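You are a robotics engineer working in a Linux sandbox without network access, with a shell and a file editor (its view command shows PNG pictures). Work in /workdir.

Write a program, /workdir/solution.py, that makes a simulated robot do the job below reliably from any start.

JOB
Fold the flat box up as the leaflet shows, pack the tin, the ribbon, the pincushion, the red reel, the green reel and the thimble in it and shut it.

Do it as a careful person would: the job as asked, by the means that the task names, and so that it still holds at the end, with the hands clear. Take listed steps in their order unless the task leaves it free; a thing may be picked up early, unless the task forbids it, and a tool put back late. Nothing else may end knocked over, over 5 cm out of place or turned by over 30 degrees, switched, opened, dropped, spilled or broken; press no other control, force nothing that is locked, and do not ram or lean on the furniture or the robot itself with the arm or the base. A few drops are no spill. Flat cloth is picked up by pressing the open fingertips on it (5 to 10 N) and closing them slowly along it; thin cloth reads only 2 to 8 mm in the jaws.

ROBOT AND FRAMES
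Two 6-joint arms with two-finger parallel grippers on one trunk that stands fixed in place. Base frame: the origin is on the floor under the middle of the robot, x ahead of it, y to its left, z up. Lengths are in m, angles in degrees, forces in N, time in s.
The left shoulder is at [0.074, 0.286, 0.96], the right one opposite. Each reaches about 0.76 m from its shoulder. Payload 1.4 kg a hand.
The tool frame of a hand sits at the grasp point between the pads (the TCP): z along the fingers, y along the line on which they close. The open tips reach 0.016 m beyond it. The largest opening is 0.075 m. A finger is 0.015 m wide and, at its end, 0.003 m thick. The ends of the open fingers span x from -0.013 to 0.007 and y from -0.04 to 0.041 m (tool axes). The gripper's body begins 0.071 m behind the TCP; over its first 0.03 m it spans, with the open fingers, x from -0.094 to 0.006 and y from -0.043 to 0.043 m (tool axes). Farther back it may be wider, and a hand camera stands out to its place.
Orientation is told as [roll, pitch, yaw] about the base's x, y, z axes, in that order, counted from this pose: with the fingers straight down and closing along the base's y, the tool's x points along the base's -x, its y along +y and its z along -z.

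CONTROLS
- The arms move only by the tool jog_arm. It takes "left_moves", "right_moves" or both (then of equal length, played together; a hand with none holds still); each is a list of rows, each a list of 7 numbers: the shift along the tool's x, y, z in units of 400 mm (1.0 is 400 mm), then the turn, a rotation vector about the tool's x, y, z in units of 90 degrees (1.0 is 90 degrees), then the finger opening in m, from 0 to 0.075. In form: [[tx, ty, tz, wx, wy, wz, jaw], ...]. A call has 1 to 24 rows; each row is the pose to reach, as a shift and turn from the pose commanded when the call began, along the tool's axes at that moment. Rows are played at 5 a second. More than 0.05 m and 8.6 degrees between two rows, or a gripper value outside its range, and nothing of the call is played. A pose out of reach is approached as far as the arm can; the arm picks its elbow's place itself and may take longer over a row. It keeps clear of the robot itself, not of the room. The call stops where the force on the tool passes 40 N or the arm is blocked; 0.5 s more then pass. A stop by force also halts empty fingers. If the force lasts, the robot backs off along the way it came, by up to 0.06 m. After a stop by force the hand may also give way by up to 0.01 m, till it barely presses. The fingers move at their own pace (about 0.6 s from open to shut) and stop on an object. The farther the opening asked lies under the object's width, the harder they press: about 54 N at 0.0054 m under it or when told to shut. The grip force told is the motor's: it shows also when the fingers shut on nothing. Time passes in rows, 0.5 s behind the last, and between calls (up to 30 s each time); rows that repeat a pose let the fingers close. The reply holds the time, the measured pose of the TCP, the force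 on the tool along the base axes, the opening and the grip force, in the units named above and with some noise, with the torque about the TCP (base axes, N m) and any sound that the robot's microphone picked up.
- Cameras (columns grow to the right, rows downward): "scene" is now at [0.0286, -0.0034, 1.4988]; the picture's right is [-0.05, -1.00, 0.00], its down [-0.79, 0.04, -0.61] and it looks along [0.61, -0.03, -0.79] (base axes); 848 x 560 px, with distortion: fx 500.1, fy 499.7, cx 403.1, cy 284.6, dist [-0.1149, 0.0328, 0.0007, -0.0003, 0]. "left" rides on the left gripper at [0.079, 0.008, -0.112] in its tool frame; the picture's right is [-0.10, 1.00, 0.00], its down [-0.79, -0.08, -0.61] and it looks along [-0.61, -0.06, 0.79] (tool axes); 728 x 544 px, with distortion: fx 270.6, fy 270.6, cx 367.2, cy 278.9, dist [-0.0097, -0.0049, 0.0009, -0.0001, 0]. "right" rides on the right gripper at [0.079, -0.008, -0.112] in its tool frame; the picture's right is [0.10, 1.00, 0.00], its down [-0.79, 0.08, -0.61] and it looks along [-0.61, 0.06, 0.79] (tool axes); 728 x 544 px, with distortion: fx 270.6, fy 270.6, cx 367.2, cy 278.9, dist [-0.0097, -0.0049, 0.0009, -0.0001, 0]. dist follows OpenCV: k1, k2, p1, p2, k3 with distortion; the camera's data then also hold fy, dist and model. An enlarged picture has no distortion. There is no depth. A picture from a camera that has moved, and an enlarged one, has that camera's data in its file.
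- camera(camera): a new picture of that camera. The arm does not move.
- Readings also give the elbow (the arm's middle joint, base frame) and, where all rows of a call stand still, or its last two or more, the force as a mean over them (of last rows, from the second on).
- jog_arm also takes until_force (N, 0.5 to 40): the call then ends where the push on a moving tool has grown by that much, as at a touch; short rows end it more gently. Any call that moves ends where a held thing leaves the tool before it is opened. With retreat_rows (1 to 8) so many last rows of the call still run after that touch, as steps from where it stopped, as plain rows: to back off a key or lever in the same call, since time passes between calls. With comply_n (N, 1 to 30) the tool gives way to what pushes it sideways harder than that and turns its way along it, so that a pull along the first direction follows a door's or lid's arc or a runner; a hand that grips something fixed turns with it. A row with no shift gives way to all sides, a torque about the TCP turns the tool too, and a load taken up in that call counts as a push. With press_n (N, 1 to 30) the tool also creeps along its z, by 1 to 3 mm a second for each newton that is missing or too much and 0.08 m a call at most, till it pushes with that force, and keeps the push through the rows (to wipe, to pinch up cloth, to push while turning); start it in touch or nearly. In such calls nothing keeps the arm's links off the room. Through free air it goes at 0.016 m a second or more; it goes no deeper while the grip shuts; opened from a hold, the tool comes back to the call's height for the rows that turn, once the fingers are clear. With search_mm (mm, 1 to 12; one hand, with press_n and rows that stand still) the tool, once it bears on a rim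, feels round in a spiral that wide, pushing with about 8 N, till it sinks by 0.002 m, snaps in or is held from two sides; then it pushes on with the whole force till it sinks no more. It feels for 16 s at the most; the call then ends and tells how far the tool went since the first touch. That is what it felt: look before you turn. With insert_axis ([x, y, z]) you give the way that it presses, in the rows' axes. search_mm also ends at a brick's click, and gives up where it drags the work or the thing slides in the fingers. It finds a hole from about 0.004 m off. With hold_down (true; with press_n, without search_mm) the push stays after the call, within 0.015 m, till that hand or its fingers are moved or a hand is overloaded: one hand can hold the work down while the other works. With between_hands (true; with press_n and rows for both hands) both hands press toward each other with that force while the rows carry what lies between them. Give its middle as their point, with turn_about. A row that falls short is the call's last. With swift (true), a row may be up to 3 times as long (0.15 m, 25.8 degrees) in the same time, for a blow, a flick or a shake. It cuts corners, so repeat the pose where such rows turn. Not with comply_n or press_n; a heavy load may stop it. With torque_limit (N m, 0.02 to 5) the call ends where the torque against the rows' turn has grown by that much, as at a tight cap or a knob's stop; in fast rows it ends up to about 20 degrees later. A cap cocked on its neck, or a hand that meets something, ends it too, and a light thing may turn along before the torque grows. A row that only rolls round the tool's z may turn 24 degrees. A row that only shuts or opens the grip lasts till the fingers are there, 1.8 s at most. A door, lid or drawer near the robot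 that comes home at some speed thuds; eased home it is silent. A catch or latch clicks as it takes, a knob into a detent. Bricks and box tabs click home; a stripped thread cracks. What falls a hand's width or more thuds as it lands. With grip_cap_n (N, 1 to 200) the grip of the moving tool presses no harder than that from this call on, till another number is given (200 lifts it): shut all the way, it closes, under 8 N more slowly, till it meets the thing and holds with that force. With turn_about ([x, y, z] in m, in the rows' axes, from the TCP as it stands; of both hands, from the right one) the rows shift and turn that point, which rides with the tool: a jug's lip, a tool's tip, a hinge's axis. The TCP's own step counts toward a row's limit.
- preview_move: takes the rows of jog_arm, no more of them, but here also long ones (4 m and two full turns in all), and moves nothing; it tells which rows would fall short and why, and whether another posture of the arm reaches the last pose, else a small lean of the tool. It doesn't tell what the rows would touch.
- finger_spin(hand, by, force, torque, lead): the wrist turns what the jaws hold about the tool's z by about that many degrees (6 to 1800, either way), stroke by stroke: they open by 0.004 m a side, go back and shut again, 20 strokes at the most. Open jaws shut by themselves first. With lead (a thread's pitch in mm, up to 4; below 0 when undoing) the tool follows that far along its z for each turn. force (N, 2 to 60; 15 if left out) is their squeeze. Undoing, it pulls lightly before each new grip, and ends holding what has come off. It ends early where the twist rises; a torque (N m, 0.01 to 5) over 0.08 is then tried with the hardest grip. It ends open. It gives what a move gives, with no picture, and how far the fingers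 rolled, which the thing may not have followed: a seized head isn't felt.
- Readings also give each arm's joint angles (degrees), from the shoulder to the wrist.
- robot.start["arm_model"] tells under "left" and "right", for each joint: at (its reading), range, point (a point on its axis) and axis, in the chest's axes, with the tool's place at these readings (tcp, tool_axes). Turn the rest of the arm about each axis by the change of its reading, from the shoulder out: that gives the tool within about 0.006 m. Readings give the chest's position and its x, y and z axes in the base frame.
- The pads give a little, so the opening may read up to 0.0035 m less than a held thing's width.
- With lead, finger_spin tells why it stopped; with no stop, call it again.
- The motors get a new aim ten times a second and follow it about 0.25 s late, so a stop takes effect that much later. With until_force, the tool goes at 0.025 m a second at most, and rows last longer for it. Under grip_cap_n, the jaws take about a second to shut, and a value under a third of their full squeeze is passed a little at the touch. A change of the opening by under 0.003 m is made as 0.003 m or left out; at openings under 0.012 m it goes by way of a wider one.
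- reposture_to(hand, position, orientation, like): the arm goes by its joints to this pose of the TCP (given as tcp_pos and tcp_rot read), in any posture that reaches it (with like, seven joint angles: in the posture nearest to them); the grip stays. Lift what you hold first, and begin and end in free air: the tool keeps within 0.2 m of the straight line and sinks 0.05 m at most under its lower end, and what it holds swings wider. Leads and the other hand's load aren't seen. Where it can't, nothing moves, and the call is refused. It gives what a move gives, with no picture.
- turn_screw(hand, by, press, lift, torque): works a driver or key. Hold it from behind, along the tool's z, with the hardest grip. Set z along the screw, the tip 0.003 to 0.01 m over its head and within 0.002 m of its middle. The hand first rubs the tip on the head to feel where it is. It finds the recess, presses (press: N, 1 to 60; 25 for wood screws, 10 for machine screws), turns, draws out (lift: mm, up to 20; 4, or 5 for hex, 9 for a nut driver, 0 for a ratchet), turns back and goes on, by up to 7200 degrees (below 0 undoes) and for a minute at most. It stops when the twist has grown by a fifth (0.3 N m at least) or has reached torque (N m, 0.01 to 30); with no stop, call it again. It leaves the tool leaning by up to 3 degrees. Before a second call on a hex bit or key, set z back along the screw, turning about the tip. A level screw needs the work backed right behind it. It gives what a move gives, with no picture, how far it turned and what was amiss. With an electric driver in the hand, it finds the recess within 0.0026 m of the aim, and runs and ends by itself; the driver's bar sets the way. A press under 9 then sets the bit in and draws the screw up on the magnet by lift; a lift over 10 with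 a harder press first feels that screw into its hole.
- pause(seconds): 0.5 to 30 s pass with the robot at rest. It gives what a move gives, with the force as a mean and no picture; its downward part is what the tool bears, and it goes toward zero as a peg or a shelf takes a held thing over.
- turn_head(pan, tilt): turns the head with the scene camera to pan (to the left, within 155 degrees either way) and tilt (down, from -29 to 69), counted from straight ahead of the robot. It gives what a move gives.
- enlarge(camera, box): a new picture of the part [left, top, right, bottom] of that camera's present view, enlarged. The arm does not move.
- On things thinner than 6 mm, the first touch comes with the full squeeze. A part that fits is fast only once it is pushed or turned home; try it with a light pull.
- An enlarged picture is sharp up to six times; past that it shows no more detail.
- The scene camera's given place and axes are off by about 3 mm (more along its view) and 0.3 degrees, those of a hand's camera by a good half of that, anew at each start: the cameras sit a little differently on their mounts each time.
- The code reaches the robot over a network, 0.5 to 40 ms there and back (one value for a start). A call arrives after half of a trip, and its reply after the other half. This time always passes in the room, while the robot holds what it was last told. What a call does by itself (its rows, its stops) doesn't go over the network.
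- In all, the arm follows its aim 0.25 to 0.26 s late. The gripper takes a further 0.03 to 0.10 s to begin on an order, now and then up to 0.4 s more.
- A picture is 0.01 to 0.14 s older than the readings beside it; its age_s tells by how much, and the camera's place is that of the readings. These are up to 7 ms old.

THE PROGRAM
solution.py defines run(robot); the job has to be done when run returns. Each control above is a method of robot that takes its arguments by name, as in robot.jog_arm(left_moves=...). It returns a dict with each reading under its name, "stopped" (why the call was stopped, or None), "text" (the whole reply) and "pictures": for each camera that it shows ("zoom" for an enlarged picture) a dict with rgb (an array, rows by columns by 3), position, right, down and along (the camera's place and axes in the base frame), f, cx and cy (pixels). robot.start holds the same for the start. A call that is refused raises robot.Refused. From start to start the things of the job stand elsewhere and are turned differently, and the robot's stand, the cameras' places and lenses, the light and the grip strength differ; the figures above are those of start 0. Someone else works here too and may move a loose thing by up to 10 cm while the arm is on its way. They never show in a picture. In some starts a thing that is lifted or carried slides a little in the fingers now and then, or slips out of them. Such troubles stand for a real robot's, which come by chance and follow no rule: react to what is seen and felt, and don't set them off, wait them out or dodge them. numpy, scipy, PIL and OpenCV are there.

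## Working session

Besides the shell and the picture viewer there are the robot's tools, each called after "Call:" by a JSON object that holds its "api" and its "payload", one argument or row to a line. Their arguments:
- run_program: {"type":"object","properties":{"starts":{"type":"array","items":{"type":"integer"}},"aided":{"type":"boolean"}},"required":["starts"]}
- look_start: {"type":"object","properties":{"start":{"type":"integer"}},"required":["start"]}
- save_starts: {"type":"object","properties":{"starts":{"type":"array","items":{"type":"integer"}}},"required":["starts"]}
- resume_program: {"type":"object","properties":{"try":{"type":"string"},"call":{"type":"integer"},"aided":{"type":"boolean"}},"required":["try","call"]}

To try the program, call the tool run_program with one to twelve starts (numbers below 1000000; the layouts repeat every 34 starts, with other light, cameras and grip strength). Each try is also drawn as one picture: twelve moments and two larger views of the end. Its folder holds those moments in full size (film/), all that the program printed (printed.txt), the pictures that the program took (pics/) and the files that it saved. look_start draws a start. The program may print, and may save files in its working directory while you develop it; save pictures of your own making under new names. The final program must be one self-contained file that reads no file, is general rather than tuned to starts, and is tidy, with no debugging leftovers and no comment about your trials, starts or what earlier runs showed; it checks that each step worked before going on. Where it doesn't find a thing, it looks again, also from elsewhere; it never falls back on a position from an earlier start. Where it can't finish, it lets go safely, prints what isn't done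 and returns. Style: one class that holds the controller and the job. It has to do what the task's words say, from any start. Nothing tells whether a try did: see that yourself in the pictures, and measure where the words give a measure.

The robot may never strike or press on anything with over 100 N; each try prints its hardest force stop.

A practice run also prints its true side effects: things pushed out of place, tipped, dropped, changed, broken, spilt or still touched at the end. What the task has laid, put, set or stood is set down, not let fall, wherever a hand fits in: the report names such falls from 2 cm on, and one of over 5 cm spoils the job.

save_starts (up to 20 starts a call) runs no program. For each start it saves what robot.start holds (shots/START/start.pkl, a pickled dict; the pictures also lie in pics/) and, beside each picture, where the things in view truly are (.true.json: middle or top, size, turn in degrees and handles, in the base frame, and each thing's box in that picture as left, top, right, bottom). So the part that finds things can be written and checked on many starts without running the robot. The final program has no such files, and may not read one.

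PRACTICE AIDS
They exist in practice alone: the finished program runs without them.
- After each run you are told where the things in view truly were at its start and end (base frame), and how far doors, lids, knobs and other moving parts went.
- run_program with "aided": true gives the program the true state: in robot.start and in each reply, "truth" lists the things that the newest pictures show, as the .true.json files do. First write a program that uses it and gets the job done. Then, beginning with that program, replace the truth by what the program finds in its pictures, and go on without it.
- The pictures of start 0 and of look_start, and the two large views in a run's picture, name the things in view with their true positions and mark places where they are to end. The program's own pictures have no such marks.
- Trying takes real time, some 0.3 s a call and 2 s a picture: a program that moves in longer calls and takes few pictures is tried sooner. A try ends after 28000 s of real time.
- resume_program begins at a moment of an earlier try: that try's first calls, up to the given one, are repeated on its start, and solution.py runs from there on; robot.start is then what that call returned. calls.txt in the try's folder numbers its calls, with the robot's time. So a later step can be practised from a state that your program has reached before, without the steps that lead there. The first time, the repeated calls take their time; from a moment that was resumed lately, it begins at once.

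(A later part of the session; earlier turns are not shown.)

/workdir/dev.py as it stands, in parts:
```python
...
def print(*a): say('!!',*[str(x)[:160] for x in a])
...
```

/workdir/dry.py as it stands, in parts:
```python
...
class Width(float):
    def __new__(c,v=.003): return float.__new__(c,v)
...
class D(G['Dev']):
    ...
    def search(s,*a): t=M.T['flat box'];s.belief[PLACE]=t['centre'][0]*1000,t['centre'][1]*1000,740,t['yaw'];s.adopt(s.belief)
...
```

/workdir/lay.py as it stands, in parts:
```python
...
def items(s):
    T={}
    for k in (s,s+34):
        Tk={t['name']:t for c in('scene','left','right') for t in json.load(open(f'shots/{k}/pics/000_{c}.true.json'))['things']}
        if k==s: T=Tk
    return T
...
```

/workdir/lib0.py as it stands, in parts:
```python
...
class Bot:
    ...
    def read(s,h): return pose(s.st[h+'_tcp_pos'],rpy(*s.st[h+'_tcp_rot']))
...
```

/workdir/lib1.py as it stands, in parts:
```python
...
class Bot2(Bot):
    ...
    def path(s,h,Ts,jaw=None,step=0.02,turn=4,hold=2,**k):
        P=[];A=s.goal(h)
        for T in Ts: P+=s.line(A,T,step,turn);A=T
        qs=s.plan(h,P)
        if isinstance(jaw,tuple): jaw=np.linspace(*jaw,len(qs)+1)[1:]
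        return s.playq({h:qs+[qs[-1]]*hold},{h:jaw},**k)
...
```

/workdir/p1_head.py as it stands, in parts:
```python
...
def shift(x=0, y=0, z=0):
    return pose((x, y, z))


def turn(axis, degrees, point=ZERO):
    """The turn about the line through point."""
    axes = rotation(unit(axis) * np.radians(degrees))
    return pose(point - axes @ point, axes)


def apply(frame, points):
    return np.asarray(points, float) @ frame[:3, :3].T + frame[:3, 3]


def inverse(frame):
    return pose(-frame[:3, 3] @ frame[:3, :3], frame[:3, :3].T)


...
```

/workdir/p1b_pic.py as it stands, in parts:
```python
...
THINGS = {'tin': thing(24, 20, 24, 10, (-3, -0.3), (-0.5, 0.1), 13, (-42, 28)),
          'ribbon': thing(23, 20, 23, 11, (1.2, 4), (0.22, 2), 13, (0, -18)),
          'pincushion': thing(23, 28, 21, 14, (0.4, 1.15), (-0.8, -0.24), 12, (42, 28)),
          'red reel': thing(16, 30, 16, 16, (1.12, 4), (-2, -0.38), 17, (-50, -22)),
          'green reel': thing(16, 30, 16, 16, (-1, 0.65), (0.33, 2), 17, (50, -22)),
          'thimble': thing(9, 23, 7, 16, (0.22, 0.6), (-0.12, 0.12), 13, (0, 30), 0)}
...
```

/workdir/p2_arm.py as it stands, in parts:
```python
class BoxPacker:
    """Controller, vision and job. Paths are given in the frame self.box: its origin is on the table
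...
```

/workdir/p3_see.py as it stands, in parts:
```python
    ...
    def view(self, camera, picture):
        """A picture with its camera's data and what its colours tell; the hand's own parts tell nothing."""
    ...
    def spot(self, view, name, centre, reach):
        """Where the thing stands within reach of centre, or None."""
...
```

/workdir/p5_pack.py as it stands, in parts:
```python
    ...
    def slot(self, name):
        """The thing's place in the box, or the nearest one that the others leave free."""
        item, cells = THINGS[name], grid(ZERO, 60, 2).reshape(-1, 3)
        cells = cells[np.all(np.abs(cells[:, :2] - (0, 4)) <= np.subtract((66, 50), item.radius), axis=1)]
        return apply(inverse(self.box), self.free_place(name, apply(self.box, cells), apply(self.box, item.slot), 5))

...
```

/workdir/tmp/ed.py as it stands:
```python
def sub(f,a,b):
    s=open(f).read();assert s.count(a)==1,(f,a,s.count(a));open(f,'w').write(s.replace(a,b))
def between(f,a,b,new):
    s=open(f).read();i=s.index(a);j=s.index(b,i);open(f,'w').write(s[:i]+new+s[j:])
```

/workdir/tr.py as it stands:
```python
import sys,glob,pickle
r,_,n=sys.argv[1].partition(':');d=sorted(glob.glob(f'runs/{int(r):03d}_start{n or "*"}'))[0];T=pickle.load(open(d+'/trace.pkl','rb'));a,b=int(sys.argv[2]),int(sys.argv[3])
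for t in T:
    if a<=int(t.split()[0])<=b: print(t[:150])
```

```bash
cd /workdir && sed -n '/# fw/,/# pack/p' runs/081_start3625/dev.txt | grep -E " S | >" | cut -c1-170; sed -n '/packing the green reel 0/,$p' runs/081_start3625/dev.txt | cut -c1-190
```

```text
 > folding the far wing 0 762
 > placing the box 0 762
  792 S (389,97,1.1) off(-2,2,2 y-0.1) c [0, 0, 0]
  848 S (387,97,1.4) off(-1,0,2 y-0.4) fw=18/nan c [0, 0, 0]
 > folding the far wing 1 848
  906 S (387,97,1.4) off(-1,1,2 y-0.4) fw=98/nan c [0, 0, 0]
 > folding the near wing 0 906
 > placing the box 0 906
  934 S (423,101,0.8) off(-2,2,2 y0.2) c [0, 0, 0]
  982 S (419,105,1.5) off(-1,1,2 y-0.5) nw=23/23 c [0, 0, 0]
 > folding the near wing 1 982
 > placing the box 0 982
  1012 S (407,101,0.1) off(-2,0,2 y-0.1) c [0, 0, 0]
  1072 S (407,101,0.2) off(-2,1,2 y-0.2) nw=95/95 c [0, 0, 0]
 > folding the flap 0 1072
 > placing the box 0 1072
  1102 S (392,102,0.1) off(-2,0,2 y-0.1) top=80/84 c [0, 0, 0]
  1148 S (391,102,0.1) off(-1,0,2 y-0.1) top=77/84 fla=23/23 c [0, 0, 0]
 > folding the flap 1 1148
  1200 S (391,101,0.1) off(-1,1,2 y-0.1) top=75/84 fla=68/68 c [0, 0, 0]
 > folding the back wall 0 1200
  1250 S (392,96,-0.9) off(-1,2,1 y-0.1) top=76/85 bac=45/nan c [0, 0, 0]
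 > packing the green reel 0 1486
   way left green reel [666. 161.] (30, 0) 0 jaw 62 room 15 head -13
   seen [ 9.4 -1.9]
   1510 picked l(274,70,10.9) e(-1,2,-6) w31.3 f(-6,1,0) box(-2,1,1 y-0 t0)
   way left green reel [530. -55.] (30, 0) 0 jaw 62 room 11 head -37
   restate l(132,-150,69.6) e(-7,-0,-15) w31.3 f(3,-3,1)
   restate l(133,-151,69.3) e(-6,-1,-15) w31.3 f(2,-3,1)
!! packing the green reel: the left hand fell short
   1527 set l(270,74,8.4) e(-3,4,-2) w31.3 f(1,-0,7) box(-2,1,1 y-0 t0)
  1544 S (393,97,-0.7) off(-2,1,1 y-0.3) c [0]
  1551 things gre[3 0] thi[ 3 -3] in:red[-49 -26  17]
 > packing the green reel 1 1551
   way left green reel [665. 170.] (30, 0) 0 jaw 62 room 11 head -12
   seen [ 9.1 -2.5]
   1571 picked l(272,78,9.8) e(-2,2,-7) w31.3 f(-2,0,2) box(-2,1,1 y-0 t0)
   way left green reel [530. -55.] (30, 0) 0 jaw 62 room 11 head -37
   1582 set l(133,-151,8.5) e(-6,-1,-1) w31.3 f(2,-0,6) top=85 box(-2,1,1 y-0 t0)
  1599 S (393,97,-0.7) off(-2,1,1 y-0.3) c [0]
  1606 things gre[ 3 -2] thi[ 2 -3] in:red[-49 -26  17]
 > packing the green reel 2 1606
   way right green reel [526. -57.] (30, 0) 0 jaw 62 room 43 head 28
   seen [3.5 2.4]
   1620 picked r(144,-146,14.1) e(1,1,-3) w30.5 f(-3,-0,3) top=85 box(-2,1,1 y-0 t0)
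  1627 g r [-0.1 -0.3 -0. ] off(-2,1,1 y-0.3)
   1636 set r(49,-24,16.4) e(-1,-2,-1) w30.5 f(1,1,5) top=85 box(-2,1,1 y-0 t0)
  1653 S (395,96,0.1) off(-2,1,1 y-0.1) c [0]
  1660 things thi[ 2 -3] in:gre[ 50 -37  17]
 > packing the thimble 0 1660
   way right thimble [ 578. -147.] (30, 0) 0 jaw 48 room 39 head 16
   seen [-3.  -1.3]
   1674 picked r(187,-243,11.3) e(1,0,-2) w17.8 f(0,0,4) top=85 box(-2,1,1 y-0 t0)
  1681 g r [-0.4  0.   0. ] off(-2,1,1 y-0.2)
   1688 set r(-2,27,12.9) e(-2,-3,-1) w17.8 f(-1,-2,6) top=85 box(-2,1,1 y-0 t0)
  1705 S (395,96,0.1) off(-2,1,1 y-0.1) c [0]
  1712 things in:thi[-3 26 13]
# shut 1712 t1632
 > shutting the lid 0 1712
  1717 g r [ 1.8 -0.8 -0.1] off(-0,0,1 y-0.2)
   1740 half r(10,-66,136.2) e(-0,0,1) w0.0 f(-5,-3,-0) lid=52 bac=90 top=85 box(-0,0,1 y-0 t0)
   1749 bent r(7,-50,80.3) e(-3,3,1) w0.0 f(-0,-3,3) fla=116 lid=64 bac=90 top=85 box(-0,-1,1 y-0 t0)
   1752 in r(10,-55,56.8) e(0,3,2) w0.0 f(0,-1,2) fla=112 lid=75 bac=90 top=85 box(-0,-1,1 y-0 t0)
   1757 let go r(13,-108,101.2) e(3,-3,-4) w0.0 f(-1,1,-2) fla=94 lid=82 bac=87 top=85 box(-1,-3,1 y-1 t0)
   1764 pressed r(16,-40,77.3) e(6,8,22) w0.0 f(-1,-1,16) fla=94 lid=82 bac=87 top=85 box(-1,-3,1 y-1 t0)
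  1779 S (392,90,-1.1) off(-0,1,1 y0.1) top=76/85 bac=87/nan lid=83/82 fla=80/94?? c [0, 0, 0]
 > shutting the lid 1 1779
  1784 g r [ 1.3 -1.3 -0.2] off(1,-0,1 y-0.1)
   1811 half r(12,-65,130.2) e(2,1,2) w0.0 f(-2,-2,1) fla=68 lid=57 nbe=102 bac=66 fbe=101 top=88 box(3,-40,1 y-0 t0)
   1820 bent r(11,-46,83.5) e(1,6,4) w0.0 f(0,-1,2) fla=69 lid=57 nbe=98 bac=66 top=88 box(3,-53,1 y2 t0)
   1823 in r(8,-54,54.5) e(-2,1,0) w0.0 f(0,1,3) fla=69 lid=58 nbe=97 bac=65 fbe=96 top=88 box(3,-65,1 y3 t0)
   1828 let go r(9,-112,98.3) e(-1,-7,-7) w0.0 f(-0,-0,-2) fla=68 lid=58 nbe=97 bac=65 top=88 box(3,-65,1 y3 t0)
   1837 pressed r(3,-64,26.2) e(-7,-16,-29) w0.0 f(-0,-0,4) bac=62 top=88 box(4,-69,1 y3 t0)
  1852 S (394,21,2.3) off(-0,-0,1 y-0.3) top=75/88?? bac=51/nan lid=50/nan fla=69/68 c [0, 0, 0]
 > shutting the lid 2 1852
 > placing the box 0 1852
  1857 g r [-0.4  0.8 -0. ] off(-1,1,1 y-0.4)
  1882 S (388,100,0.5) off(-1,0,1 y-0.5) top=75/87?? c [0, 0, 0]
  1887 g r [ 2.  -1.1 -0.1] off(0,-1,1 y-0.6)
   1910 half r(11,-67,137.2) e(1,-1,1) w0.0 f(-3,-2,1) lid=57 nbe=102 bac=67 fbe=102 top=90 box(1,-38,1 y0 t0)
   1919 bent r(10,-42,85.0) e(-0,7,6) w0.0 f(1,-1,2) fla=82 lid=57 bac=66 top=90 box(4,-52,1 y2 t0)
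   1922 in r(10,-47,63.9) e(0,7,10) w0.0 f(0,1,2) fla=77 lid=57 nbe=96 bac=66 top=90 box(4,-58,1 y3 t0)
   1927 let go r(11,-114,98.1) e(1,-9,-7) w0.0 f(-1,-0,-3) lid=57 nbe=98 bac=66 top=90 box(5,-62,1 y3 t0)
   1938 pressed r(0,-64,26.9) e(-10,-16,-28) w0.0 f(-1,-1,5) lid=54 bac=59 top=90 box(7,-71,1 y5 t0)
  1953 S (395,29,5.6) off(-1,1,1 y0.4) top=74/90?? bac=51/nan lid=50/nan fla=70/69 c [0, 0, 0]
 > shutting the lid 3 1953
 > placing the box 0 1953
  1958 g r [-0.4  0.1 -0. ] off(-1,1,1 y0.2)
  1983 S (391,99,0.1) off(-2,1,1 y-0.1) top=74/89?? c [0, 0, 0]
  1988 g r [ 2.1 -1.2 -0.1] off(0,-0,1 y-0.2)
   2013 half r(8,-66,135.4) e(-2,0,-0) w0.0 f(0,-1,1) lid=58 nbe=98 bac=65 fbe=98 top=91 box(2,-39,1 y1 t0)
   2022 bent r(10,-43,84.1) e(-0,7,5) w0.0 f(1,-1,1) fla=84 lid=58 nbe=95 bac=65 top=91 inn=88 box(2,-52,1 y2 t0)
   2025 in r(10,-46,64.6) e(0,8,10) w0.0 f(1,0,3) fla=81 lid=58 nbe=96 bac=65 top=91 inn=88 box(2,-63,1 y3 t0)
   2030 let go r(11,-113,98.5) e(1,-8,-7) w0.0 f(-2,1,-2) lid=58 nbe=97 bac=66 top=91 inn=88 box(2,-63,1 y3 t0)
   2041 pressed r(-1,-63,26.4) e(-11,-15,-29) w0.0 f(-0,-0,5) lid=55 bac=61 top=91 inn=88 box(3,-70,1 y3 t0)
  2056 S (392,30,3.7) off(0,0,1 y0.3) top=74/91?? inn=93/88 bac=51/nan lid=49/nan fla=67/68 c [0, 0, 0]
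FAILED shutting the lid did not work
```

```bash
cd /workdir && grep -n "stopped\|!!" runs/081_start{3659,3693,3727}/dev.txt | cut -c1-220; sed -n '/packing the green reel 0/,$p' runs/081_start3693/dev.txt | cut -c1-190
```

```text
runs/081_start3659/dev.txt:184:!! packing the green reel: the left hand fell short
runs/081_start3693/dev.txt:168:   stopped stopped in row 3 (right hand): the force on the tool passed its limit at 40 N (the readings are from after the stop); the commanded pose is now the measured one 1351
runs/081_start3693/dev.txt:170:!! packing the ribbon: stopped in row 3 (right hand): the force on the tool passed its limit at 40 N (the readings are from after the stop); the commanded pose is 
runs/081_start3693/dev.txt:201:!! packing the green reel: the move ended early
runs/081_start3693/dev.txt:211:!! packing the green reel: the left hand fell short
runs/081_start3727/dev.txt:181:!! packing the green reel: the left hand fell short
runs/081_start3727/dev.txt:188:!! packing the green reel: the left hand fell short
 > packing the green reel 0 1524
   way left green reel [666. 163.] (30, 0) 0 jaw 62 room 19 head -13
   SHORT 1532 clock: 1452.7 | left_tcp_pos: [0.6313, 0.1731, 0.9561] | left_tcp_rot: [-1.5, -34.1, -7.6] | left_contact_force: [-3.9, -0.8, -0.5] | left_moment: [0.06, -0.08, 0.06] | left_gr
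   restate l(252,73,207.4) e(0,0,-0) w61.9 f(-4,-1,-0)
!! packing the green reel: the move ended early
  1540 S (392,101,0.2) off(-1,-2,1 y-0.2) nw=91/98 c [0]
  1547 things gre[3 1] thi[ 1 -3] in:red[-52 -24  17]
 > packing the green reel 1 1547
   way left green reel [666. 163.] (30, 0) 0 jaw 62 room 20 head -13
   seen [10.1 -1.9]
   1565 picked l(275,59,11.1) e(-1,-2,-6) w31.2 f(-4,1,1) box(-1,-2,1 y-0 t0)
   way left green reel [530. -55.] (30, 0) 0 jaw 62 room 11 head -37
   restate l(127,-156,65.9) e(-10,0,-19) w31.2 f(3,-3,1)
   restate l(129,-156,66.4) e(-8,0,-18) w31.2 f(-1,2,-0)
!! packing the green reel: the left hand fell short
   1580 set l(266,62,9.4) e(-10,3,-2) w31.2 f(-2,2,8) box(-1,-2,1 y-0 t0)
  1597 S (392,101,0.2) off(-1,-2,1 y-0.2) nw=89/98 c [0]
  1604 things gre[3 1] thi[ 2 -3] in:red[-52 -24  17]
 > packing the green reel 2 1604
   way left green reel [667. 165.] (30, 0) 0 jaw 62 room 20 head -13
   seen [ 9.7 -2.5]
   1628 picked l(288,61,17.0) e(5,-1,-0) w30.9 f(-5,1,-0) box(-1,-2,1 y-0 t0)
   way left green reel [530. -55.] (30, 0) 0 jaw 62 room 11 head -37
   1639 set l(130,-155,10.5) e(-8,1,-7) w30.9 f(-2,1,4) top=87 box(-1,-2,1 y-0 t0)
  1656 S (392,101,0.2) off(-1,-2,1 y-0.2) ns=93/89 nw=88/98 c [0]
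  1663 things gre[2 0] thi[ 1 -3] in:red[-52 -24  17]
 > packing the green reel 3 1663
   way right green reel [520. -51.] (30, 0) 0 jaw 62 room 42 head 58
   seen [1.9 4.7]
   1675 picked r(123,-157,15.4) e(-1,-3,-2) w30.4 f(1,-0,3) top=87 box(-1,-2,1 y-0 t0)
  1680 g r [ 2.1 -1.2 -0. ] off(1,-3,1 y-0.2)
   1685 set r(47,-27,18.0) e(-3,-5,-0) w30.4 f(-1,-1,7) top=87 box(1,-3,1 y-0 t0)
  1700 S (393,100,0.5) off(-2,-1,1 y-0.5) ns=93/89 nw=87/98 c [0]
  1707 things thi[ 1 -3] in:gre[ 49 -15  17]
 > packing the thimble 0 1707
   way right thimble [ 577. -146.] (30, 0) 0 jaw 48 room 38 head 17
   seen [-3.1  0.2]
   1719 picked r(183,-247,9.7) e(-2,-1,-3) w17.7 f(0,0,4) nw=98 top=87 box(-2,-1,1 y-0 t0)
  1724 g r [-0.2  1.2 -0. ] off(-2,-0,1 y-0.5)
   1729 set r(-2,25,11.5) e(-2,-5,-1) w17.7 f(1,1,6) ns=89 top=87 box(-2,-0,1 y-0 t0)
  1744 S (393,100,0.4) off(-2,-1,1 y-0.4) ns=94/89 nw=86/98?? c [0]
  1751 things in:thi[ 3 28 13]
# shut 1751 t1666
 > shutting the lid 0 1751
  1756 g r [ 1.2  0.3 -0. ] off(-0,-1,1 y-0.3)
   1779 half r(9,-67,136.4) e(-1,-1,1) w0.0 f(-4,-2,1) nw=98 lid=53 bac=90 top=87 box(-0,-1,1 y-0 t0)
   1788 bent r(8,-51,81.3) e(-2,2,2) w0.0 f(-0,-2,2) fla=115 lid=66 bac=90 top=87 box(-1,-2,1 y-0 t0)
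   1791 in r(10,-54,55.9) e(-0,4,1) w0.0 f(1,-2,2) fla=110 lid=80 bac=88 top=87 box(-1,-2,1 y-0 t0)
   1796 let go r(13,-107,101.8) e(3,-2,-3) w0.0 f(-1,0,-3) nw=98 fla=91 lid=88 bac=87 top=87 box(-2,-3,1 y-0 t0)
   1807 pressed r(5,-54,52.4) e(-5,-6,-3) w0.0 f(-1,-2,10) fla=84 lid=95 bac=88 top=87 box(-2,-3,1 y-0 t0)
  1822 S (391,97,-0.0) off(-1,0,1 y0.0) top=76/87 bac=88/88 lid=94/95 fla=75/84 c [0, 0, 0]
# end 1822 t1736
   1832 late r(-93,-496,161.5) e(-2,1,1) w74.9 f(0,1,1) nw=97 box(-1,0,1 y0 t0)
```

```bash
cd /workdir && sed -n '/packing the tin 0/,/packing the pincushion 0/p' runs/081_start3693/dev.txt | cut -c1-190; python3 tr.py 081:3693 1330 1368; grep SHORT runs/081_start3693/dev.txt | cut -c1-800; python3 tr.py 081:3693 1526 1534; grep -l "shutting the lid 1" runs/0[67]*/dev.txt
```

```text
 > packing the tin 0 1290
   way right tin [397. -65.] (30, 0) 0 jaw 75 room 32 head 35
   seen [1.4 1.7]
   1302 picked r(7,-168,8.2) e(-2,-3,-5) w46.3 f(-1,-2,4) top=87 box(-2,-1,1 y-1 t0)
  1307 g r [0.8 1.2 0.1] off(-1,-0,1 y-0.5)
   1318 set r(-42,27,11.3) e(-0,-1,0) w46.3 f(2,1,6) top=87 box(-1,-0,1 y-1 t0)
  1335 S (390,103,-0.4) off(-1,-2,1 y-0.6) c [0]
  1342 things rib[3 0] pin[ 2 -1] red[3 0] gre[3 1] thi[ 1 -3] in:tin[-37  30  12]
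 > packing the ribbon 0 1342
   way right ribbon [617. -56.] (30, 0) 0 jaw 75 room 30 head 24
   seen [3.4 0.8]
   stopped stopped in row 3 (right hand): the force on the tool passed its limit at 40 N (the readings are from after the stop); the commanded pose is now the measured one 1351
   restate r(231,-153,18.3) e(-0,1,-1) w74.9 f(-8,-3,1)
!! packing the ribbon: stopped in row 3 (right hand): the force on the tool passed its limit at 40 N (the readings are from after the stop); the commanded pose is 
  1361 S (391,103,-0.4) off(-2,-2,1 y-0.6) c [0]
  1368 things rib[3 0] pin[ 2 -1] red[3 0] gre[3 1] thi[ 1 -3] in:tin[-37  30  12]
 > packing the ribbon 1 1368
   way right ribbon [617. -56.] (30, 0) 0 jaw 75 room 30 head 24
   seen [ 4.  -0.1]
   1382 picked r(230,-159,12.7) e(-0,-2,-0) w44.7 f(-4,-2,4) top=87 box(-2,-2,1 y-1 t0)
  1389 g r [ 1.7 -0.3 -0. ] off(0,-2,1 y-0.6)
   1398 set r(-3,-22,12.0) e(-3,-4,-4) w44.7 f(1,-1,5) top=87 box(0,-2,1 y-1 t0)
  1415 S (390,102,-0.4) off(-1,-1,1 y-0.6) c [0]
  1422 things pin[ 2 -1] red[2 0] gre[3 1] thi[ 1 -2] in:rib[  0 -23  12]
 > packing the pincushion 0 1422
1330 j l(-96,415,152.7) e(-3,-3,-8) w74.9 f(-0,-0,2) q[-42  8 113 45 93  6]
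1332 j r(-40,20,86.1) e(2,4,5) w54.3 f(2,3,0) q[ 51 44 78 35 72 -36]
1334 j r(-83,-502,161.9) e(3,-0,1) w54.3 f(3,-1,0) q[-21 -3 123 49 86 -21]
1337 j l(-95,416,186.7) e(-1,-1,3) w74.9 f(-0,0,1) q[-42  5 108 50 93  6]
1339 j l(-96,414,152.7) e(-3,-3,-8) w74.9 f(-1,0,1) q[-42  8 113 45 93  6]
1341 j r(-85,-503,161.1) e(2,0,1) w54.3 f(3,-1,0) q[-22 -3 124 48 86 -21]
1344 j r(205,-163,81.7) e(0,4,2) w74.9 f(-9,-3,-0) q[24 62 48 43 90 0]
1346 j r(204,-163,57.4) e(-1,4,1) w74.9 f(0,0,2) q[24 63 50 39 90 0]
1349 j r(229,-150,21.7) e(-1,6,2) w74.9 f(-8,-4,1) q[24 80 26 47 90 0]
1351 j r(231,-153,18.3) e(1,3,-2) w74.9 f(-8,-3,1) q[24 78 30 44 90 0] STOP
1354 j r(209,-164,50.9) e(-1,-1,-7) w74.9 f(8,4,-1) q[24 66 47 40 90 0]
1356 j l(-93,416,191.3) e(-0,-0,7) w74.9 f(-0,-1,2) q[-42  5 107 51 93  6]
1358 j l(-95,414,155.5) e(-1,-2,-5) w74.9 f(-0,-0,1) q[-42  7 112 45 93  6]
1360 j r(-86,-503,162.2) e(1,-0,2) w74.9 f(3,0,0) q[-21 -4 124 48 86 -22]
1363 j l(-94,416,187.6) e(-1,-1,3) w74.9 f(-0,-1,1) q[-42  5 108 50 93  7]
1365 j l(-96,413,154.7) e(-2,-3,-6) w74.9 f(0,-0,2) q[-42  7 113 45 93  6]
1367 j r(-88,-504,161.5) e(-1,-0,1) w74.9 f(3,-0,0) q[-22 -4 124 48 86 -22]
   SHORT 1532 clock: 1452.7 | left_tcp_pos: [0.6313, 0.1731, 0.9561] | left_tcp_rot: [-1.5, -34.1, -7.6] | left_contact_force: [-3.9, -0.8, -0.5] | left_moment: [0.06, -0.08, 0.06] | left_grip_width: 0.0619 | left_finger_force: 0.0 | left_joint angles: [12.6, 62.7, 0.0, 18.1, 65.1, 91.3, 4.1] | left_elbow: [0.308, 0.2451, 1.081] | left hand out of reach, approached as far as the arm can: row 17 (row 17: the arm can't take that pose from this posture; short by 0.011 m and 1.0 degrees) | right_tcp_pos: [0.2913, -0.3952, 0.9073] | right_tcp_rot: [0.1, -12.5, -0.3] | right_contact_force: [2.6, -0.7, 0.6] | right_moment: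 [-0.01, -0.05, 0.04] | right_grip_width: 0.0387 | right_finger_force: 0.0 | right_joint angles: [-21.9, -4.4, 0.0, 124.6, 
1526 j l(-91,418,191.4) e(-0,-3,8) w74.9 f(0,0,1) q[-42  4 108 51 93  7]
1528 j l(-92,417,157.3) e(-1,-3,-3) w74.9 f(1,1,1) q[-42  7 112 45 93  7]
1530 j r(-96,-500,160.0) e(-2,0,-0) w38.7 f(3,-2,0) q[-22 -4 125 48 85 -21]
1532 j l(252,73,207.4) e(2,6,123) w61.9 f(-4,-1,-0) q[13 63 18 65 91 4]
runs/070_start75/dev.txt
runs/070_start76/dev.txt
runs/070_start83/dev.txt
```

```bash
cd /workdir && for n in 75 76 83; do echo == $n; sed -n '/# shut/,$p' runs/070_start$n/dev.txt | grep -v " g r" | cut -c1-150; done; cat tmp/inbox.py; ls runs | sed 's/_start.*//' | uniq -c | tail -14
```

```text
== 75
# shut 1504 t1448
 > shutting the lid 0 1504
   1532 half r(11,-66,136.5) e(1,0,2) w0.0 f(-3,-1,0) lid=52 bac=90 ns=89 top=84 box(-1,-0,1 y-1 t0)
   1539 bent r(8,-59,82.9) e(-2,-1,-1) w0.0 f(0,-2,3) fla=94 lid=64 bac=90 top=84 box(-1,-0,1 y-1 t0)
   1542 in r(6,-61,59.8) e(-4,0,7) w0.0 f(-2,-4,6) fla=99 lid=68 bac=90 top=84 box(-1,-0,1 y-1 t0)
   1547 let go r(8,-106,101.0) e(-2,-1,-4) w0.0 f(-1,0,-3) fla=97 lid=69 bac=90 top=84 box(-1,-1,1 y-1 t0)
   1558 pressed r(8,-49,93.6) e(-2,-1,39) w0.0 f(-3,-13,22) fla=92 lid=74 bac=86 top=90 box(-1,-1,1 y0 t0)
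  1571 S (400,37,17.1) off(-1,1,1 y-0.1) top=76/90?? bac=45/nan lid=40/40 fla=71/70 c [0, 0, 0]
 > shutting the lid 1 1571
 > placing the box 0 1571
  1601 S (396,98,-1.4) off(-1,0,1 y-0.6) top=77/89 c [0, 0, 0]
   1629 half r(9,-66,137.1) e(-1,1,2) w0.0 f(-5,-2,-0) lid=58 bac=88 top=89 box(-0,-2,1 y-1 t0)
   1636 bent r(10,-55,84.8) e(0,1,2) w0.0 f(0,-3,3) fla=91 lid=72 bac=86 top=89 box(-0,-2,1 y-1 t0)
   1639 in r(11,-55,56.2) e(1,4,4) w0.0 f(1,-2,2) fla=104 lid=73 bac=86 top=89 box(-0,-2,1 y-1 t0)
   1644 let go r(12,-106,104.0) e(2,-1,-1) w0.0 f(-0,1,-2) lid=73 bac=86 top=89 box(-0,-4,1 y-1 t0)
   1651 pressed r(9,-48,96.9) e(-1,-0,42) w0.0 f(-2,-10,22) lid=74 bac=86 top=89 box(-0,-3,1 y-1 t0)
  1664 S (398,105,0.5) off(-1,-0,1 y-0.5) top=76/89?? bac=50/nan lid=44/43 fla=71/70 c [0, 0, 0]
 > shutting the lid 2 1664
   1694 half r(10,-66,136.9) e(0,1,2) w0.0 f(0,-1,1) lid=61 bac=86 top=89 box(0,-2,1 y-1 t0)
   1701 bent r(3,-54,77.4) e(-7,-1,-5) w0.0 f(-4,-4,3) fla=99 lid=72 bac=86 top=89 box(0,-2,1 y-1 t0)
   1704 in r(7,-51,54.1) e(-3,5,2) w0.0 f(1,-1,2) fla=111 lid=73 nbe=89 bac=86 top=89 box(0,-4,1 y0 t0)
   1709 let go r(9,-106,101.0) e(-1,-1,-4) w0.0 f(1,0,-3) fla=60 lid=73 nbe=89 bac=86 top=89 box(-4,-15,1 y-5 t0)
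   1720 pressed r(14,-50,93.0) e(4,-2,38) w0.0 f(-2,-19,24) fla=106 lid=74 nbe=89 bac=86 top=89 box(2,-4,1 y1 t0)
  1733 S (399,105,2.8) off(-0,0,1 y0.2) top=74/94?? inn=93/85 bac=50/nan lid=44/43 fla=71/70 c [0, 0, 0]
 > shutting the lid 3 1733
   1763 half r(11,-66,136.2) e(1,0,2) w0.0 f(-2,0,1) lid=60 bac=86 top=94 box(1,-2,1 y0 t0)
   1770 bent r(6,-51,80.4) e(-4,-0,-1) w0.0 f(-4,-6,2) fla=106 lid=71 bac=86 top=94 inn=85 box(1,-2,1 y0 t0)
   1773 in r(7,-50,56.1) e(-3,4,4) w0.0 f(1,-2,2) fla=113 lid=73 nbe=90 bac=86 top=94 inn=85 box(1,-3,1 y0 t0)
   1778 let go r(8,-109,98.8) e(-2,-4,-6) w0.0 f(1,1,-2) fla=67 lid=73 nbe=89 bac=86 top=94 box(-2,-14,1 y-3 t0)
   1789 pressed r(8,-43,42.6) e(-2,5,-12) w0.0 f(-1,-2,9) fla=117 lid=73 nbe=89 bac=86 top=94 inn=85 box(2,-7,1 y1 t0)
  1802 S (401,96,3.0) off(0,1,1 y0.0) top=73/94?? inn=93/85 bac=50/nan lid=43/43 fla=73/72 c [0, 0, 0]
FAILED shutting the lid did not work
== 76
# shut 1353 t1337
 > shutting the lid 0 1353
   1381 half r(10,-68,136.4) e(-0,-2,0) w0.0 f(0,-1,1) lid=55 bac=90 ns=89 box(-0,-2,1 y-0 t0)
   1388 bent r(7,-62,80.7) e(-3,-4,-3) w0.0 f(1,-2,3) fla=88 lid=69 bac=89 box(-0,-3,1 y-0 t0)
   1391 in r(10,-67,58.8) e(-0,-6,6) w0.0 f(-0,-7,7) fla=93 lid=68 bac=90 ffe=91 box(-0,-3,1 y-0 t0)
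   1396 let go r(7,-106,98.2) e(-3,-1,-7) w0.0 f(-1,1,-2) fla=50 lid=85 bac=88 box(-1,-3,1 y-0 t0)
   1403 pressed r(7,-51,56.3) e(-3,-3,1) w0.0 f(-1,-4,12) fla=-28 lid=92 bac=88 box(-1,-3,1 y-0 t0)
  1416 S (387,91,0.2) off(-0,2,1 y-0.2) top=81/86 bac=52/nan lid=50/54 fla=28/0?? c [0, 0, 0]
 > shutting the lid 1 1416
   1442 half r(11,-54,159.6) e(1,1,1) w0.0 f(-3,-2,-0) fla=0 lid=59 nbe=102 bac=63 fbe=102 top=90 box(2,-46,1 y1 t0)
   1449 bent r(8,-39,84.8) e(-2,16,2) w0.0 f(0,-1,1) fla=0 lid=60 nbe=99 bac=62 fbe=98 top=90 box(3,-69,1 y2 t0)
   1452 in r(8,-35,68.4) e(-2,23,16) w0.0 f(0,-0,2) fla=0 lid=60 nbe=97 bac=62 fbe=97 top=90 box(3,-77,1 y2 t0)
   1457 let go r(10,-102,104.0) e(-0,3,-1) w0.0 f(-1,1,-2) fla=0 lid=62 bac=58 top=90 box(3,-77,1 y2 t0)
   1468 pressed r(-6,-69,20.6) e(-16,-21,-34) w0.0 f(-2,0,8) lid=61 bac=57 top=90 box(4,-77,1 y2 t0)
  1481 S (391,17,2.4) off(-0,-0,1 y-0.4) top=80/90 bac=52/nan lid=55/nan fla=33/0?? ffe=85/90 c [1, 0, 0]
 > shutting the lid 2 1481
 > placing the box 0 1481
  1503 S (390,94,0.4) off(-2,1,1 y-0.4) top=81/89 fla=33/0?? c [1, 0, 0]
   1533 half r(10,-58,156.8) e(-0,-1,-0) w0.0 f(0,-0,2) fla=0 lid=60 nbe=103 bac=63 fbe=102 top=92 box(2,-49,1 y-1 t0)
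   1540 bent r(4,-39,82.3) e(-6,14,0) w0.0 f(-3,-2,2) fla=0 lid=60 nbe=98 bac=62 fbe=98 top=92 box(2,-70,1 y1 t0)
   1543 in r(7,-33,71.7) e(-3,23,20) w0.0 f(1,-1,2) fla=0 lid=60 nbe=97 bac=62 fbe=96 top=92 box(2,-77,1 y1 t0)
   1548 let go r(8,-105,103.8) e(-2,0,-1) w0.0 f(-0,1,-2) fla=0 lid=61 inn=87 bac=58 top=92 box(2,-77,1 y1 t0)
   1553 pressed r(-5,-68,21.4) e(-15,-20,-34) w0.0 f(-1,-1,5) inn=87 bac=58 top=92 box(2,-78,1 y1 t0)
  1566 S (391,18,2.4) off(-0,1,1 y-0.4) top=80/92 inn=93/87 bac=52/nan lid=56/nan fla=18/0?? c [1, 0, 0]
 > shutting the lid 3 1566
 > placing the box 0 1566
  1592 S (388,97,0.4) off(-1,1,1 y-0.4) top=82/91 inn=93/88 fla=18/0?? c [0, 0, 0]
   1622 half r(8,-51,161.8) e(-2,-1,-1) w0.0 f(1,0,2) fla=0 lid=60 nbe=100 bac=62 fbe=99 top=93 box(1,-49,1 y0 t0)
   1629 bent r(11,-28,96.1) e(1,23,15) w0.0 f(-3,-3,2) fla=0 lid=60 bac=62 fbe=95 top=93 box(-0,-73,1 y2 t0)
   1632 in r(9,-24,80.6) e(-1,30,29) w0.0 f(1,-0,3) fla=0 lid=60 bac=62 fbe=95 box(1,-79,1 y2 t0)
   1637 let go r(8,-106,103.3) e(-2,-1,-2) w0.0 f(0,1,-3) fla=0 lid=62 inn=86 bac=56 top=93 box(1,-79,1 y2 t0)
   1644 pressed r(0,-69,21.8) e(-10,-21,-33) w0.0 f(-2,-0,6) inn=86 bac=55 top=93 box(1,-80,1 y2 t0)
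  1657 S (389,19,3.7) off(-0,1,1 y0.3) top=81/93?? inn=93/86 bac=52/nan lid=56/nan fla=15/0?? c [0, 0, 0]
FAILED shutting the lid did not work
== 83
# shut 1483 t1474
 > shutting the lid 0 1483
   1513 half r(11,-67,133.0) e(1,-0,-1) w0.0 f(1,0,1) fla=65 lid=130 nw=127 fw=131 bac=2 nbe=140 fbe=136 top=89 box(-4,-27,1 y0 t0)
   1520 bent r(4,-57,82.5) e(-6,1,-2) w0.0 f(0,-1,2) fla=65 lid=128 nw=128 bac=6 nbe=140 top=89 box(-4,-35,1 y0 t0)
   1523 in r(6,-59,53.9) e(-4,2,1) w0.0 f(0,-0,1) fla=65 lid=132 nw=132 bac=3 top=89 box(-4,-36,1 y0 t0)
   1528 let go r(6,-107,100.7) e(-4,-2,-4) w0.0 f(-1,-0,-3) fla=65 lid=133 nw=137 bac=1 nbe=135 top=89 box(-4,-37,1 y0 t0)
   1539 pressed r(-1,-62,36.5) e(-11,-14,-19) w0.0 f(-2,0,8) fla=65 lid=134 nw=141 nbe=132 top=89 box(-4,-37,1 y0 t0)
  1552 S (393,110,-0.5) off(1,-45,1 y0.5) top=74/89?? bac=67/nan lid=53/81?? fla=108/65?? nw=110/98?? c [11, 0, 0]
 > shutting the lid 1 1552
   1584 half r(12,-59,111.3) e(2,1,-1) w0.0 f(1,1,2) fla=65 lid=114 bac=13 nbe=140 top=89 box(1,-45,1 y-0 t0)
   1591 bent r(7,-57,80.7) e(-3,-2,-2) w0.0 f(0,0,2) fla=65 lid=120 nw=124 bac=12 nbe=140 top=89 box(1,-46,1 y-0 t0)
   1594 in r(7,-59,51.7) e(-3,-0,-1) w0.0 f(1,1,2) fla=65 lid=128 nw=131 bac=8 nbe=140 top=89 box(1,-46,1 y-0 t0)
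   1599 let go r(8,-106,101.0) e(-2,-1,-4) w0.0 f(-0,-0,-3) fla=65 lid=131 nw=133 bac=5 nbe=140 top=89 box(1,-46,1 y-0 t0)
   1604 pressed r(-2,-65,34.3) e(-12,-17,-21) w0.0 f(-3,-1,9) fla=65 lid=132 nw=134 bac=4 top=89 box(1,-46,1 y-0 t0)
  1617 S (397,68,0.5) off(-3,-4,1 y-0.5) fro=85/90 top=72/89?? bac=24/nan lid=70/81 fla=114/65?? c [0, 0, 0]
 > shutting the lid 2 1617
 > placing the box 0 1617
  1643 S (392,97,0.2) off(-3,-0,1 y-0.2) top=72/88?? lid=69/80 fla=117/65?? ffe=85/90 nw=113/98?? c [0, 0, 0]
   1671 half r(11,-55,108.8) e(1,1,2) w0.0 f(-3,-2,2) fla=65 lid=135 nw=142 bac=1 nbe=133 top=88 box(-3,-22,1 y-2 t0)
   1678 bent r(9,-54,79.1) e(-1,-1,-3) w0.0 f(-1,-1,2) fla=65 lid=133 nw=136 bac=3 nbe=138 top=88 box(-3,-24,1 y-1 t0)
   1681 in r(10,-56,51.2) e(-0,0,-1) w0.0 f(0,0,2) fla=65 lid=135 nw=141 nbe=135 top=88 ffe=90 box(-2,-25,1 y-1 t0)
   1686 let go r(10,-104,101.3) e(0,1,-4) w0.0 f(-1,1,-2) fla=65 lid=138 nw=148 bac=0 nbe=132 top=88 box(-2,-26,1 y-1 t0)
   1691 pressed r(5,-58,39.8) e(-5,-10,-15) w0.0 f(-2,-0,9) fla=65 lid=138 nw=149 nbe=132 top=88 ffe=90 box(-2,-26,1 y-1 t0)
  1704 S (389,77,-0.4) off(-2,-4,1 y-0.6) fro=85/90 top=71/88?? bac=21/nan lid=75/84 fla=107/65?? ffe=83/90 nw=114/98?? c [0, 0, 0]
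 > shutting the lid 3 1704
 > placing the box 0 1704
  1726 S (392,97,0.2) off(-3,0,1 y-0.2) top=72/88?? lid=74/83 fla=96/65?? ffe=85/90 nw=113/98?? c [0, 0, 0]
   1758 half r(9,-65,116.3) e(-1,-1,-2) w0.0 f(0,-0,2) fla=65 lid=135 nw=142 fw=142 bac=0 nbe=132 top=88 box(-3,-23,1 y-1 t0)
   1765 bent r(5,-51,80.9) e(-5,0,-0) w0.0 f(-4,-3,2) fla=65 lid=134 nw=139 bac=1 nbe=134 top=88 box(-3,-29,1 y-2 t0)
   1768 in r(7,-52,52.0) e(-3,1,-0) w0.0 f(0,-1,2) fla=65 lid=136 nw=143 nbe=133 top=88 ffe=90 box(-3,-30,1 y-1 t0)
   1773 let go r(5,-108,99.5) e(-5,-3,-5) w0.0 f(-2,1,-2) fla=65 lid=138 nw=148 bac=0 nbe=132 top=88 box(-3,-30,1 y-1 t0)
   1780 pressed r(3,-60,38.3) e(-7,-12,-17) w0.0 f(-1,-1,9) fla=65 lid=138 nw=149 nbe=132 top=88 ffe=90 box(-3,-30,1 y-1 t0)
  1793 S (388,75,-1.0) off(-2,-7,1 y-0.0) fro=84/90 top=71/88?? bac=34/nan lid=71/84?? fla=104/65?? ffe=84/90 nw=105/98 c [2, 0, 0]
FAILED shutting the lid did not work
import sys,glob,pickle,numpy as np
for d in sorted(glob.glob(f'runs/{int(sys.argv[1]):03d}_*')):
    T={}
    for l in pickle.load(open(d+'/log.pkl','rb')):
        t={x['name']:x for x in l['truth'] or []}
        if 'flat box' in t:
            b=t['flat box'];a=np.radians(b['yaw']);R=np.array([[np.cos(a),np.sin(a),0],[-np.sin(a),np.cos(a),0],[0,0,1]])
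            for n in('tin','ribbon','pincushion','red reel','green reel','thimble'):
                if n in t: T[n]=(R@np.subtract(t[n]['centre'],b['centre'])*1000).round().astype(int).tolist(),t[n].get('tilt')
    print(d[-3:],all(abs(p[0])<80 and abs(p[1])<60 and p[2]<20 for p,_ in T.values()),len(T),'max tilt',max(t or 0 for _,t in T.values()))
      1 067
      6 068
      4 069
      6 070
      1 071
      1 072
      1 073
      8 074
      6 075
      8 076
     12 077
     10 078
      6 080
      4 081
```

```bash
cd /workdir && ls runs/081_start3625/pics | tail -12; cat > tmp/intray.py <<'E'
import sys,glob,pickle,zlib,numpy as np,cv2
G={};exec(''.join(open(f).read() for f in('p1_head.py','p1b_pic.py','p2_arm.py','p3_see.py','p4_job.py','p5_pack.py')),G);globals().update(G)
np.set_printoptions(precision=0,suppress=True,linewidth=200)
E={n:[] for n in THINGS}
for r in sys.argv[1:]:
  for d in sorted(glob.glob(f'runs/{int(r):03d}_*')):
    C=pickle.load(open(d+'/ckpt.pkl','rb'))
    if 'shut' not in C: continue
    n,b=C['shut'];K=BoxPacker.__new__(BoxPacker);K.__dict__.update(pickle.loads(zlib.decompress(b)))
    L=pickle.load(open(d+'/log.pkl','rb'));l=[x for x in L if x['count']<=n and x['cam']=='scene'][-1]
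    f=[x for x in (f"{d}/pics/{l['count']+k:03d}_zoom.png" for k in(0,-1,1)) if glob.glob(x)][0]
    v=K.view('scene',dict(l['pic'],rgb=cv2.imread(f)[...,::-1].copy()));T={t['name']:t for t in l['truth']};t=T['flat box']
    B=shift(*np.multiply(t['centre'],1000))@turn(Z,t['yaw']);out=[]
    for name in THINGS:
        p=K.spot(v,name,np.array([510,-70,740]),330)
        tr=apply(inverse(B),np.multiply(T[name]['centre'],1000))[:2] if name in T else np.full(2,np.nan)
        e=apply(inverse(K.box),p)[:2]-tr if p is not None else np.full(2,np.nan)
        E[name].append(np.r_[tr-THINGS[name].slot[:2],e]);out.append('%s%s'%(name[:3],e))
for n,e in E.items():
    e=np.array(e);print(n,len(e),'unseen',np.isnan(e[:,2]).sum(),'| true-slot mean',np.nanmean(e[:,:2],0),'min',np.nanmin(e[:,:2],0),'max',np.nanmax(e[:,:2],0),'| seen-true mean',np.nanmean(e[:,2:],0),'min',np.nanmin(e[:,2:],0),'max',np.nanmax(e[:,2:],0))
    print('    y:',np.sort(e[:,1]))
E
python3 tmp/intray.py 75 76 77 81
```

```text
959_right.json
959_right.png
964_right.json
964_right.png
985_zoom.json
985_zoom.png
986_left.json
986_left.png
987_right.json
987_right.png
992_left.json
992_left.pngTraceback (most recent call last):
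  File "/workdir/tmp/intray.py", line 11, in <module>
    f=[x for x in (f"{d}/pics/{l['count']+k:03d}_zoom.png" for k in(0,-1,1)) if glob.glob(x)][0]
      ~~~~~~~~~~~~~~~~~~~~~~~~~~~~~~~~~~~~~~~~~~~~~~~~~~~~~~~~~~~~~~~~~~~~~~~~~~~~~~~~~~~~~~~^^^
IndexError: list index out of range
```

```bash
cd /workdir && for r in 075 076 077 081; do for d in runs/${r}_*; do echo -n "$d:$(ls $d/pics 2>/dev/null | wc -l) "; done; echo; done; ls runs/081_start3625/pics | sort -n | grep zoom.png | tail -8; df -h . | tail -1
```

```text
runs/075_start102:132 runs/075_start111:368 runs/075_start113:376 runs/075_start115:444 runs/075_start118:412 runs/075_start120:392 
runs/076_start136:414 runs/076_start141:384 runs/076_start145:376 runs/076_start146:382 runs/076_start148:394 runs/076_start149:456 runs/076_start151:368 runs/076_start152:416 
runs/077_start171:376 runs/077_start172:396 runs/077_start173:400 runs/077_start174:412 runs/077_start176:374 runs/077_start177:382 runs/077_start178:376 runs/077_start181:374 runs/077_start184:396 runs/077_start187:378 runs/077_start188:368 runs/077_start189:402 
runs/081_start3625:508 runs/081_start3659:428 runs/081_start3693:470 runs/081_start3727:426 
1770_zoom.png
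1777_zoom.png
1843_zoom.png
1916_zoom.png
1947_zoom.png
2018_zoom.png
2049_zoom.png
2122_zoom.png
/dev/vda        252G   11G   71G  14% /
```

```bash
cd /workdir && python3 - <<'E'
import sys;sys.path.insert(0,'tmp')
from ed import *
between('tmp/intray.py',"    L=pickle.load","    v=K.view","""    L=[x for x in pickle.load(open(d+'/log.pkl','rb')) if x['cam']=='scene' and 'dist' not in x['pic']];F=sorted(glob.glob(d+'/pics/*_zoom.png'),key=lambda f:int(f.split('/')[-1].split('_')[0]));assert len(F)==len(L),(len(F),len(L))
    l,f=[x for x in zip(L,F) if x[0]['count']<=n][-1]
""")
E
python3 tmp/intray.py 75 76 77 81
```

```text
tin 26 unseen 0 | true-slot mean [-1. -1.] min [-3. -5.] max [2. 2.] | seen-true mean [4. 1.] min [ 3. -0.] max [5. 2.]
    y: [-5. -5. -3. -3. -3. -2. -2. -2. -2. -2. -1. -1. -1. -1. -1. -1. -1. -0. -0.  0.  0.  0.  0.  1.  1.  2.]
ribbon 26 unseen 0 | true-slot mean [-1. -2.] min [ -5. -11.] max [1. 2.] | seen-true mean [3. 0.] min [ 2. -0.] max [6. 1.]
    y: [-11.  -7.  -6.  -5.  -5.  -4.  -4.  -4.  -3.  -2.  -2.  -2.  -2.  -1.  -1.  -1.  -1.  -1.  -0.  -0.   0.   0.   1.   1.   1.   2.]
pincushion 26 unseen 0 | true-slot mean [-4. -1.] min [-7. -6.] max [0. 3.] | seen-true mean [2. 0.] min [ 1. -1.] max [3. 1.]
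    y: [-6. -5. -4. -4. -4. -4. -3. -3. -2. -2. -1. -1. -1. -1. -1. -1. -0. -0.  0.  0.  1.  2.  2.  3.  3.  3.]
red reel 26 unseen 0 | true-slot mean [ 0. -0.] min [ -3. -10.] max [4. 5.] | seen-true mean [5. 1.] min [ 1. -0.] max [7. 3.]
    y: [-10.  -6.  -4.  -2.  -2.  -2.  -2.  -1.  -1.  -1.  -1.  -1.   0.   1.   1.   1.   1.   1.   1.   2.   3.   3.   3.   3.   4.   5.]
green reel 26 unseen 0 | true-slot mean [-2. -2.] min [ -4. -15.] max [0. 8.] | seen-true mean [4. 0.] min [ 2. -1.] max [7. 1.]
    y: [-15. -12.  -9.  -8.  -6.  -6.  -5.  -3.  -3.  -3.  -3.  -2.  -2.  -2.  -1.  -1.  -1.  -0.  -0.  -0.   0.   1.   3.   6.   7.   8.]
thimble 26 unseen 26 | true-slot mean [-0. -2.] min [-5. -5.] max [5. 2.] | seen-true mean [nan nan] min [nan nan] max [nan nan]
    y: [-5. -5. -4. -4. -4. -4. -4. -4. -3. -3. -2. -2. -2. -2. -2. -2. -2. -2. -1. -1. -1. -1. -1. -1.  0.  2.]/workdir/tmp/intray.py:20: RuntimeWarning: Mean of empty slice
  e=np.array(e);print(n,len(e),'unseen',np.isnan(e[:,2]).sum(),'| true-slot mean',np.nanmean(e[:,:2],0),'min',np.nanmin(e[:,:2],0),'max',np.nanmax(e[:,:2],0),'| seen-true mean',np.nanmean(e[:,2:],0),'min',np.nanmin(e[:,2:],0),'max',np.nanmax(e[:,2:],0))
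/workdir/tmp/intray.py:20: RuntimeWarning: All-NaN slice encountered
  e=np.array(e);print(n,len(e),'unseen',np.isnan(e[:,2]).sum(),'| true-slot mean',np.nanmean(e[:,:2],0),'min',np.nanmin(e[:,:2],0),'max',np.nanmax(e[:,:2],0),'| seen-true mean',np.nanmean(e[:,2:],0),'min',np.nanmin(e[:,2:],0),'max',np.nanmax(e[:,2:],0))
```

```bash
cd /workdir && cat > tmp/dev2.py <<'E'
import sys,glob,re
S={'tin':28,'rib':-18,'pin':28,'red':-22,'gre':-22,'thi':30}
for r in sys.argv[1:]:
  for d in sorted(glob.glob(f'runs/{int(r):03d}_*')):
    t=open(d+'/dev.txt').read()
    for b in re.split(r'\n > (?=pack|shut)',t)[1:]:
        if not b.startswith('pack'): continue
        m=re.search(r'in:(\w+)\[ *(-?\d+) +(-?\d+) +(-?\d+)',b);h=b.split('\n')[0].split()
        if m and m[1]==h[2][:3]:
            dy=int(m[3])-S[m[1]];w=re.search(r'way.*?(\(\d+, \d+\) \d+)',b);p=re.search(r'picked r\(.*?\) (e\(.*?\))',b);s=re.search(r'set (r\(.*?\) e\(.*?\))',b);sn=re.search(r'seen (.*)',b)
            if abs(dy)>5 or int(h[-2])>1: print(d[5:],m[1],'count',h[-2],'dy',dy,w[1],'seen',sn and sn[1],'pick',p and p[1],'set',s and s[1],re.search(r'head (-?\d+)',b)[0])
E
python3 tmp/dev2.py 74 75 76 77 81
```

```text
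075_start115 tin count 1 dy -6 (30, 0) 0 seen [2.2 0.8] pick e(-1,1,-1) set r(-45,24,13.9) e(-3,-4,-1) head -0
076_start141 gre count 0 dy -6 (30, 0) 0 seen [-2.1  5.7] pick e(-1,1,-2) set r(47,-25,17.9) e(-3,-3,0) head 86
076_start146 pin count 0 dy -6 (30, 0) 0 seen [2.  2.3] pick e(-3,-1,-3) set r(38,24,12.8) e(-4,-4,1) head 32
076_start151 gre count 0 dy 8 (30, 0) 0 seen [7.2 1.9] pick e(-2,1,-5) set r(48,-24,12.2) e(-2,-2,-3) head 31
076_start152 gre count 0 dy -8 (30, 0) 0 seen [1.8 2.9] pick e(-0,1,-2) set r(46,-25,18.4) e(-4,-3,0) head 35
077_start173 pin count 0 dy -7 (30, 0) 0 seen [1.8 1.1] pick e(-3,-2,-2) set r(40,24,12.8) e(-2,-4,0) head 34
077_start174 rib count 2 dy -7 (30, 0) 0 seen [-2.1  3. ] pick e(-1,-0,-1) set r(-0,-19,15.5) e(-0,-1,0) head 86
077_start176 gre count 1 dy -6 (30, 0) 0 seen [5. 1.] pick e(3,1,1) set r(48,-24,19.4) e(-2,-2,-1) head 10
077_start187 red count 1 dy -10 (30, 0) 0 seen [5.3 1.9] pick e(-4,1,-5) set r(-44,-15,30.5) e(6,7,16) head 23
077_start189 gre count 2 dy -9 (30, 0) 0 seen [4.2 1.2] pick e(-2,2,-1) set r(48,-24,17.4) e(-2,-2,-1) head 22
081_start3625 rib count 0 dy -6 (30, 0) 0 seen [3.7 0.5] pick e(0,-4,-0) set r(-2,-21,12.1) e(-2,-3,-4) head 24
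081_start3625 gre count 2 dy -15 (30, 0) 0 seen [3.5 2.4] pick e(1,1,-3) set r(49,-24,16.4) e(-1,-2,-1) head 28
081_start3659 rib count 0 dy -6 (30, 0) 0 seen [3.9 0.8] pick e(1,-3,-1) set r(-5,-22,10.3) e(-5,-4,-4) head 24
081_start3659 gre count 2 dy -12 (30, 0) 0 seen [4.6 1.8] pick e(2,2,0) set r(48,-24,19.0) e(-2,-2,-1) head 28
081_start3693 gre count 3 dy 7 (30, 0) 0 seen [1.9 4.7] pick e(-1,-3,-2) set r(47,-27,18.0) e(-3,-5,-0) head 58
081_start3727 rib count 0 dy -12 (30, 0) 0 seen [3.6 0.8] pick e(2,1,-0) set r(-4,-24,11.2) e(-4,-6,-4) head 24
081_start3727 gre count 3 dy 6 (30, 0) 0 seen [2.3 4.2] pick e(-0,-4,-4) set r(49,-25,15.1) e(-1,-3,-1) head 58
```

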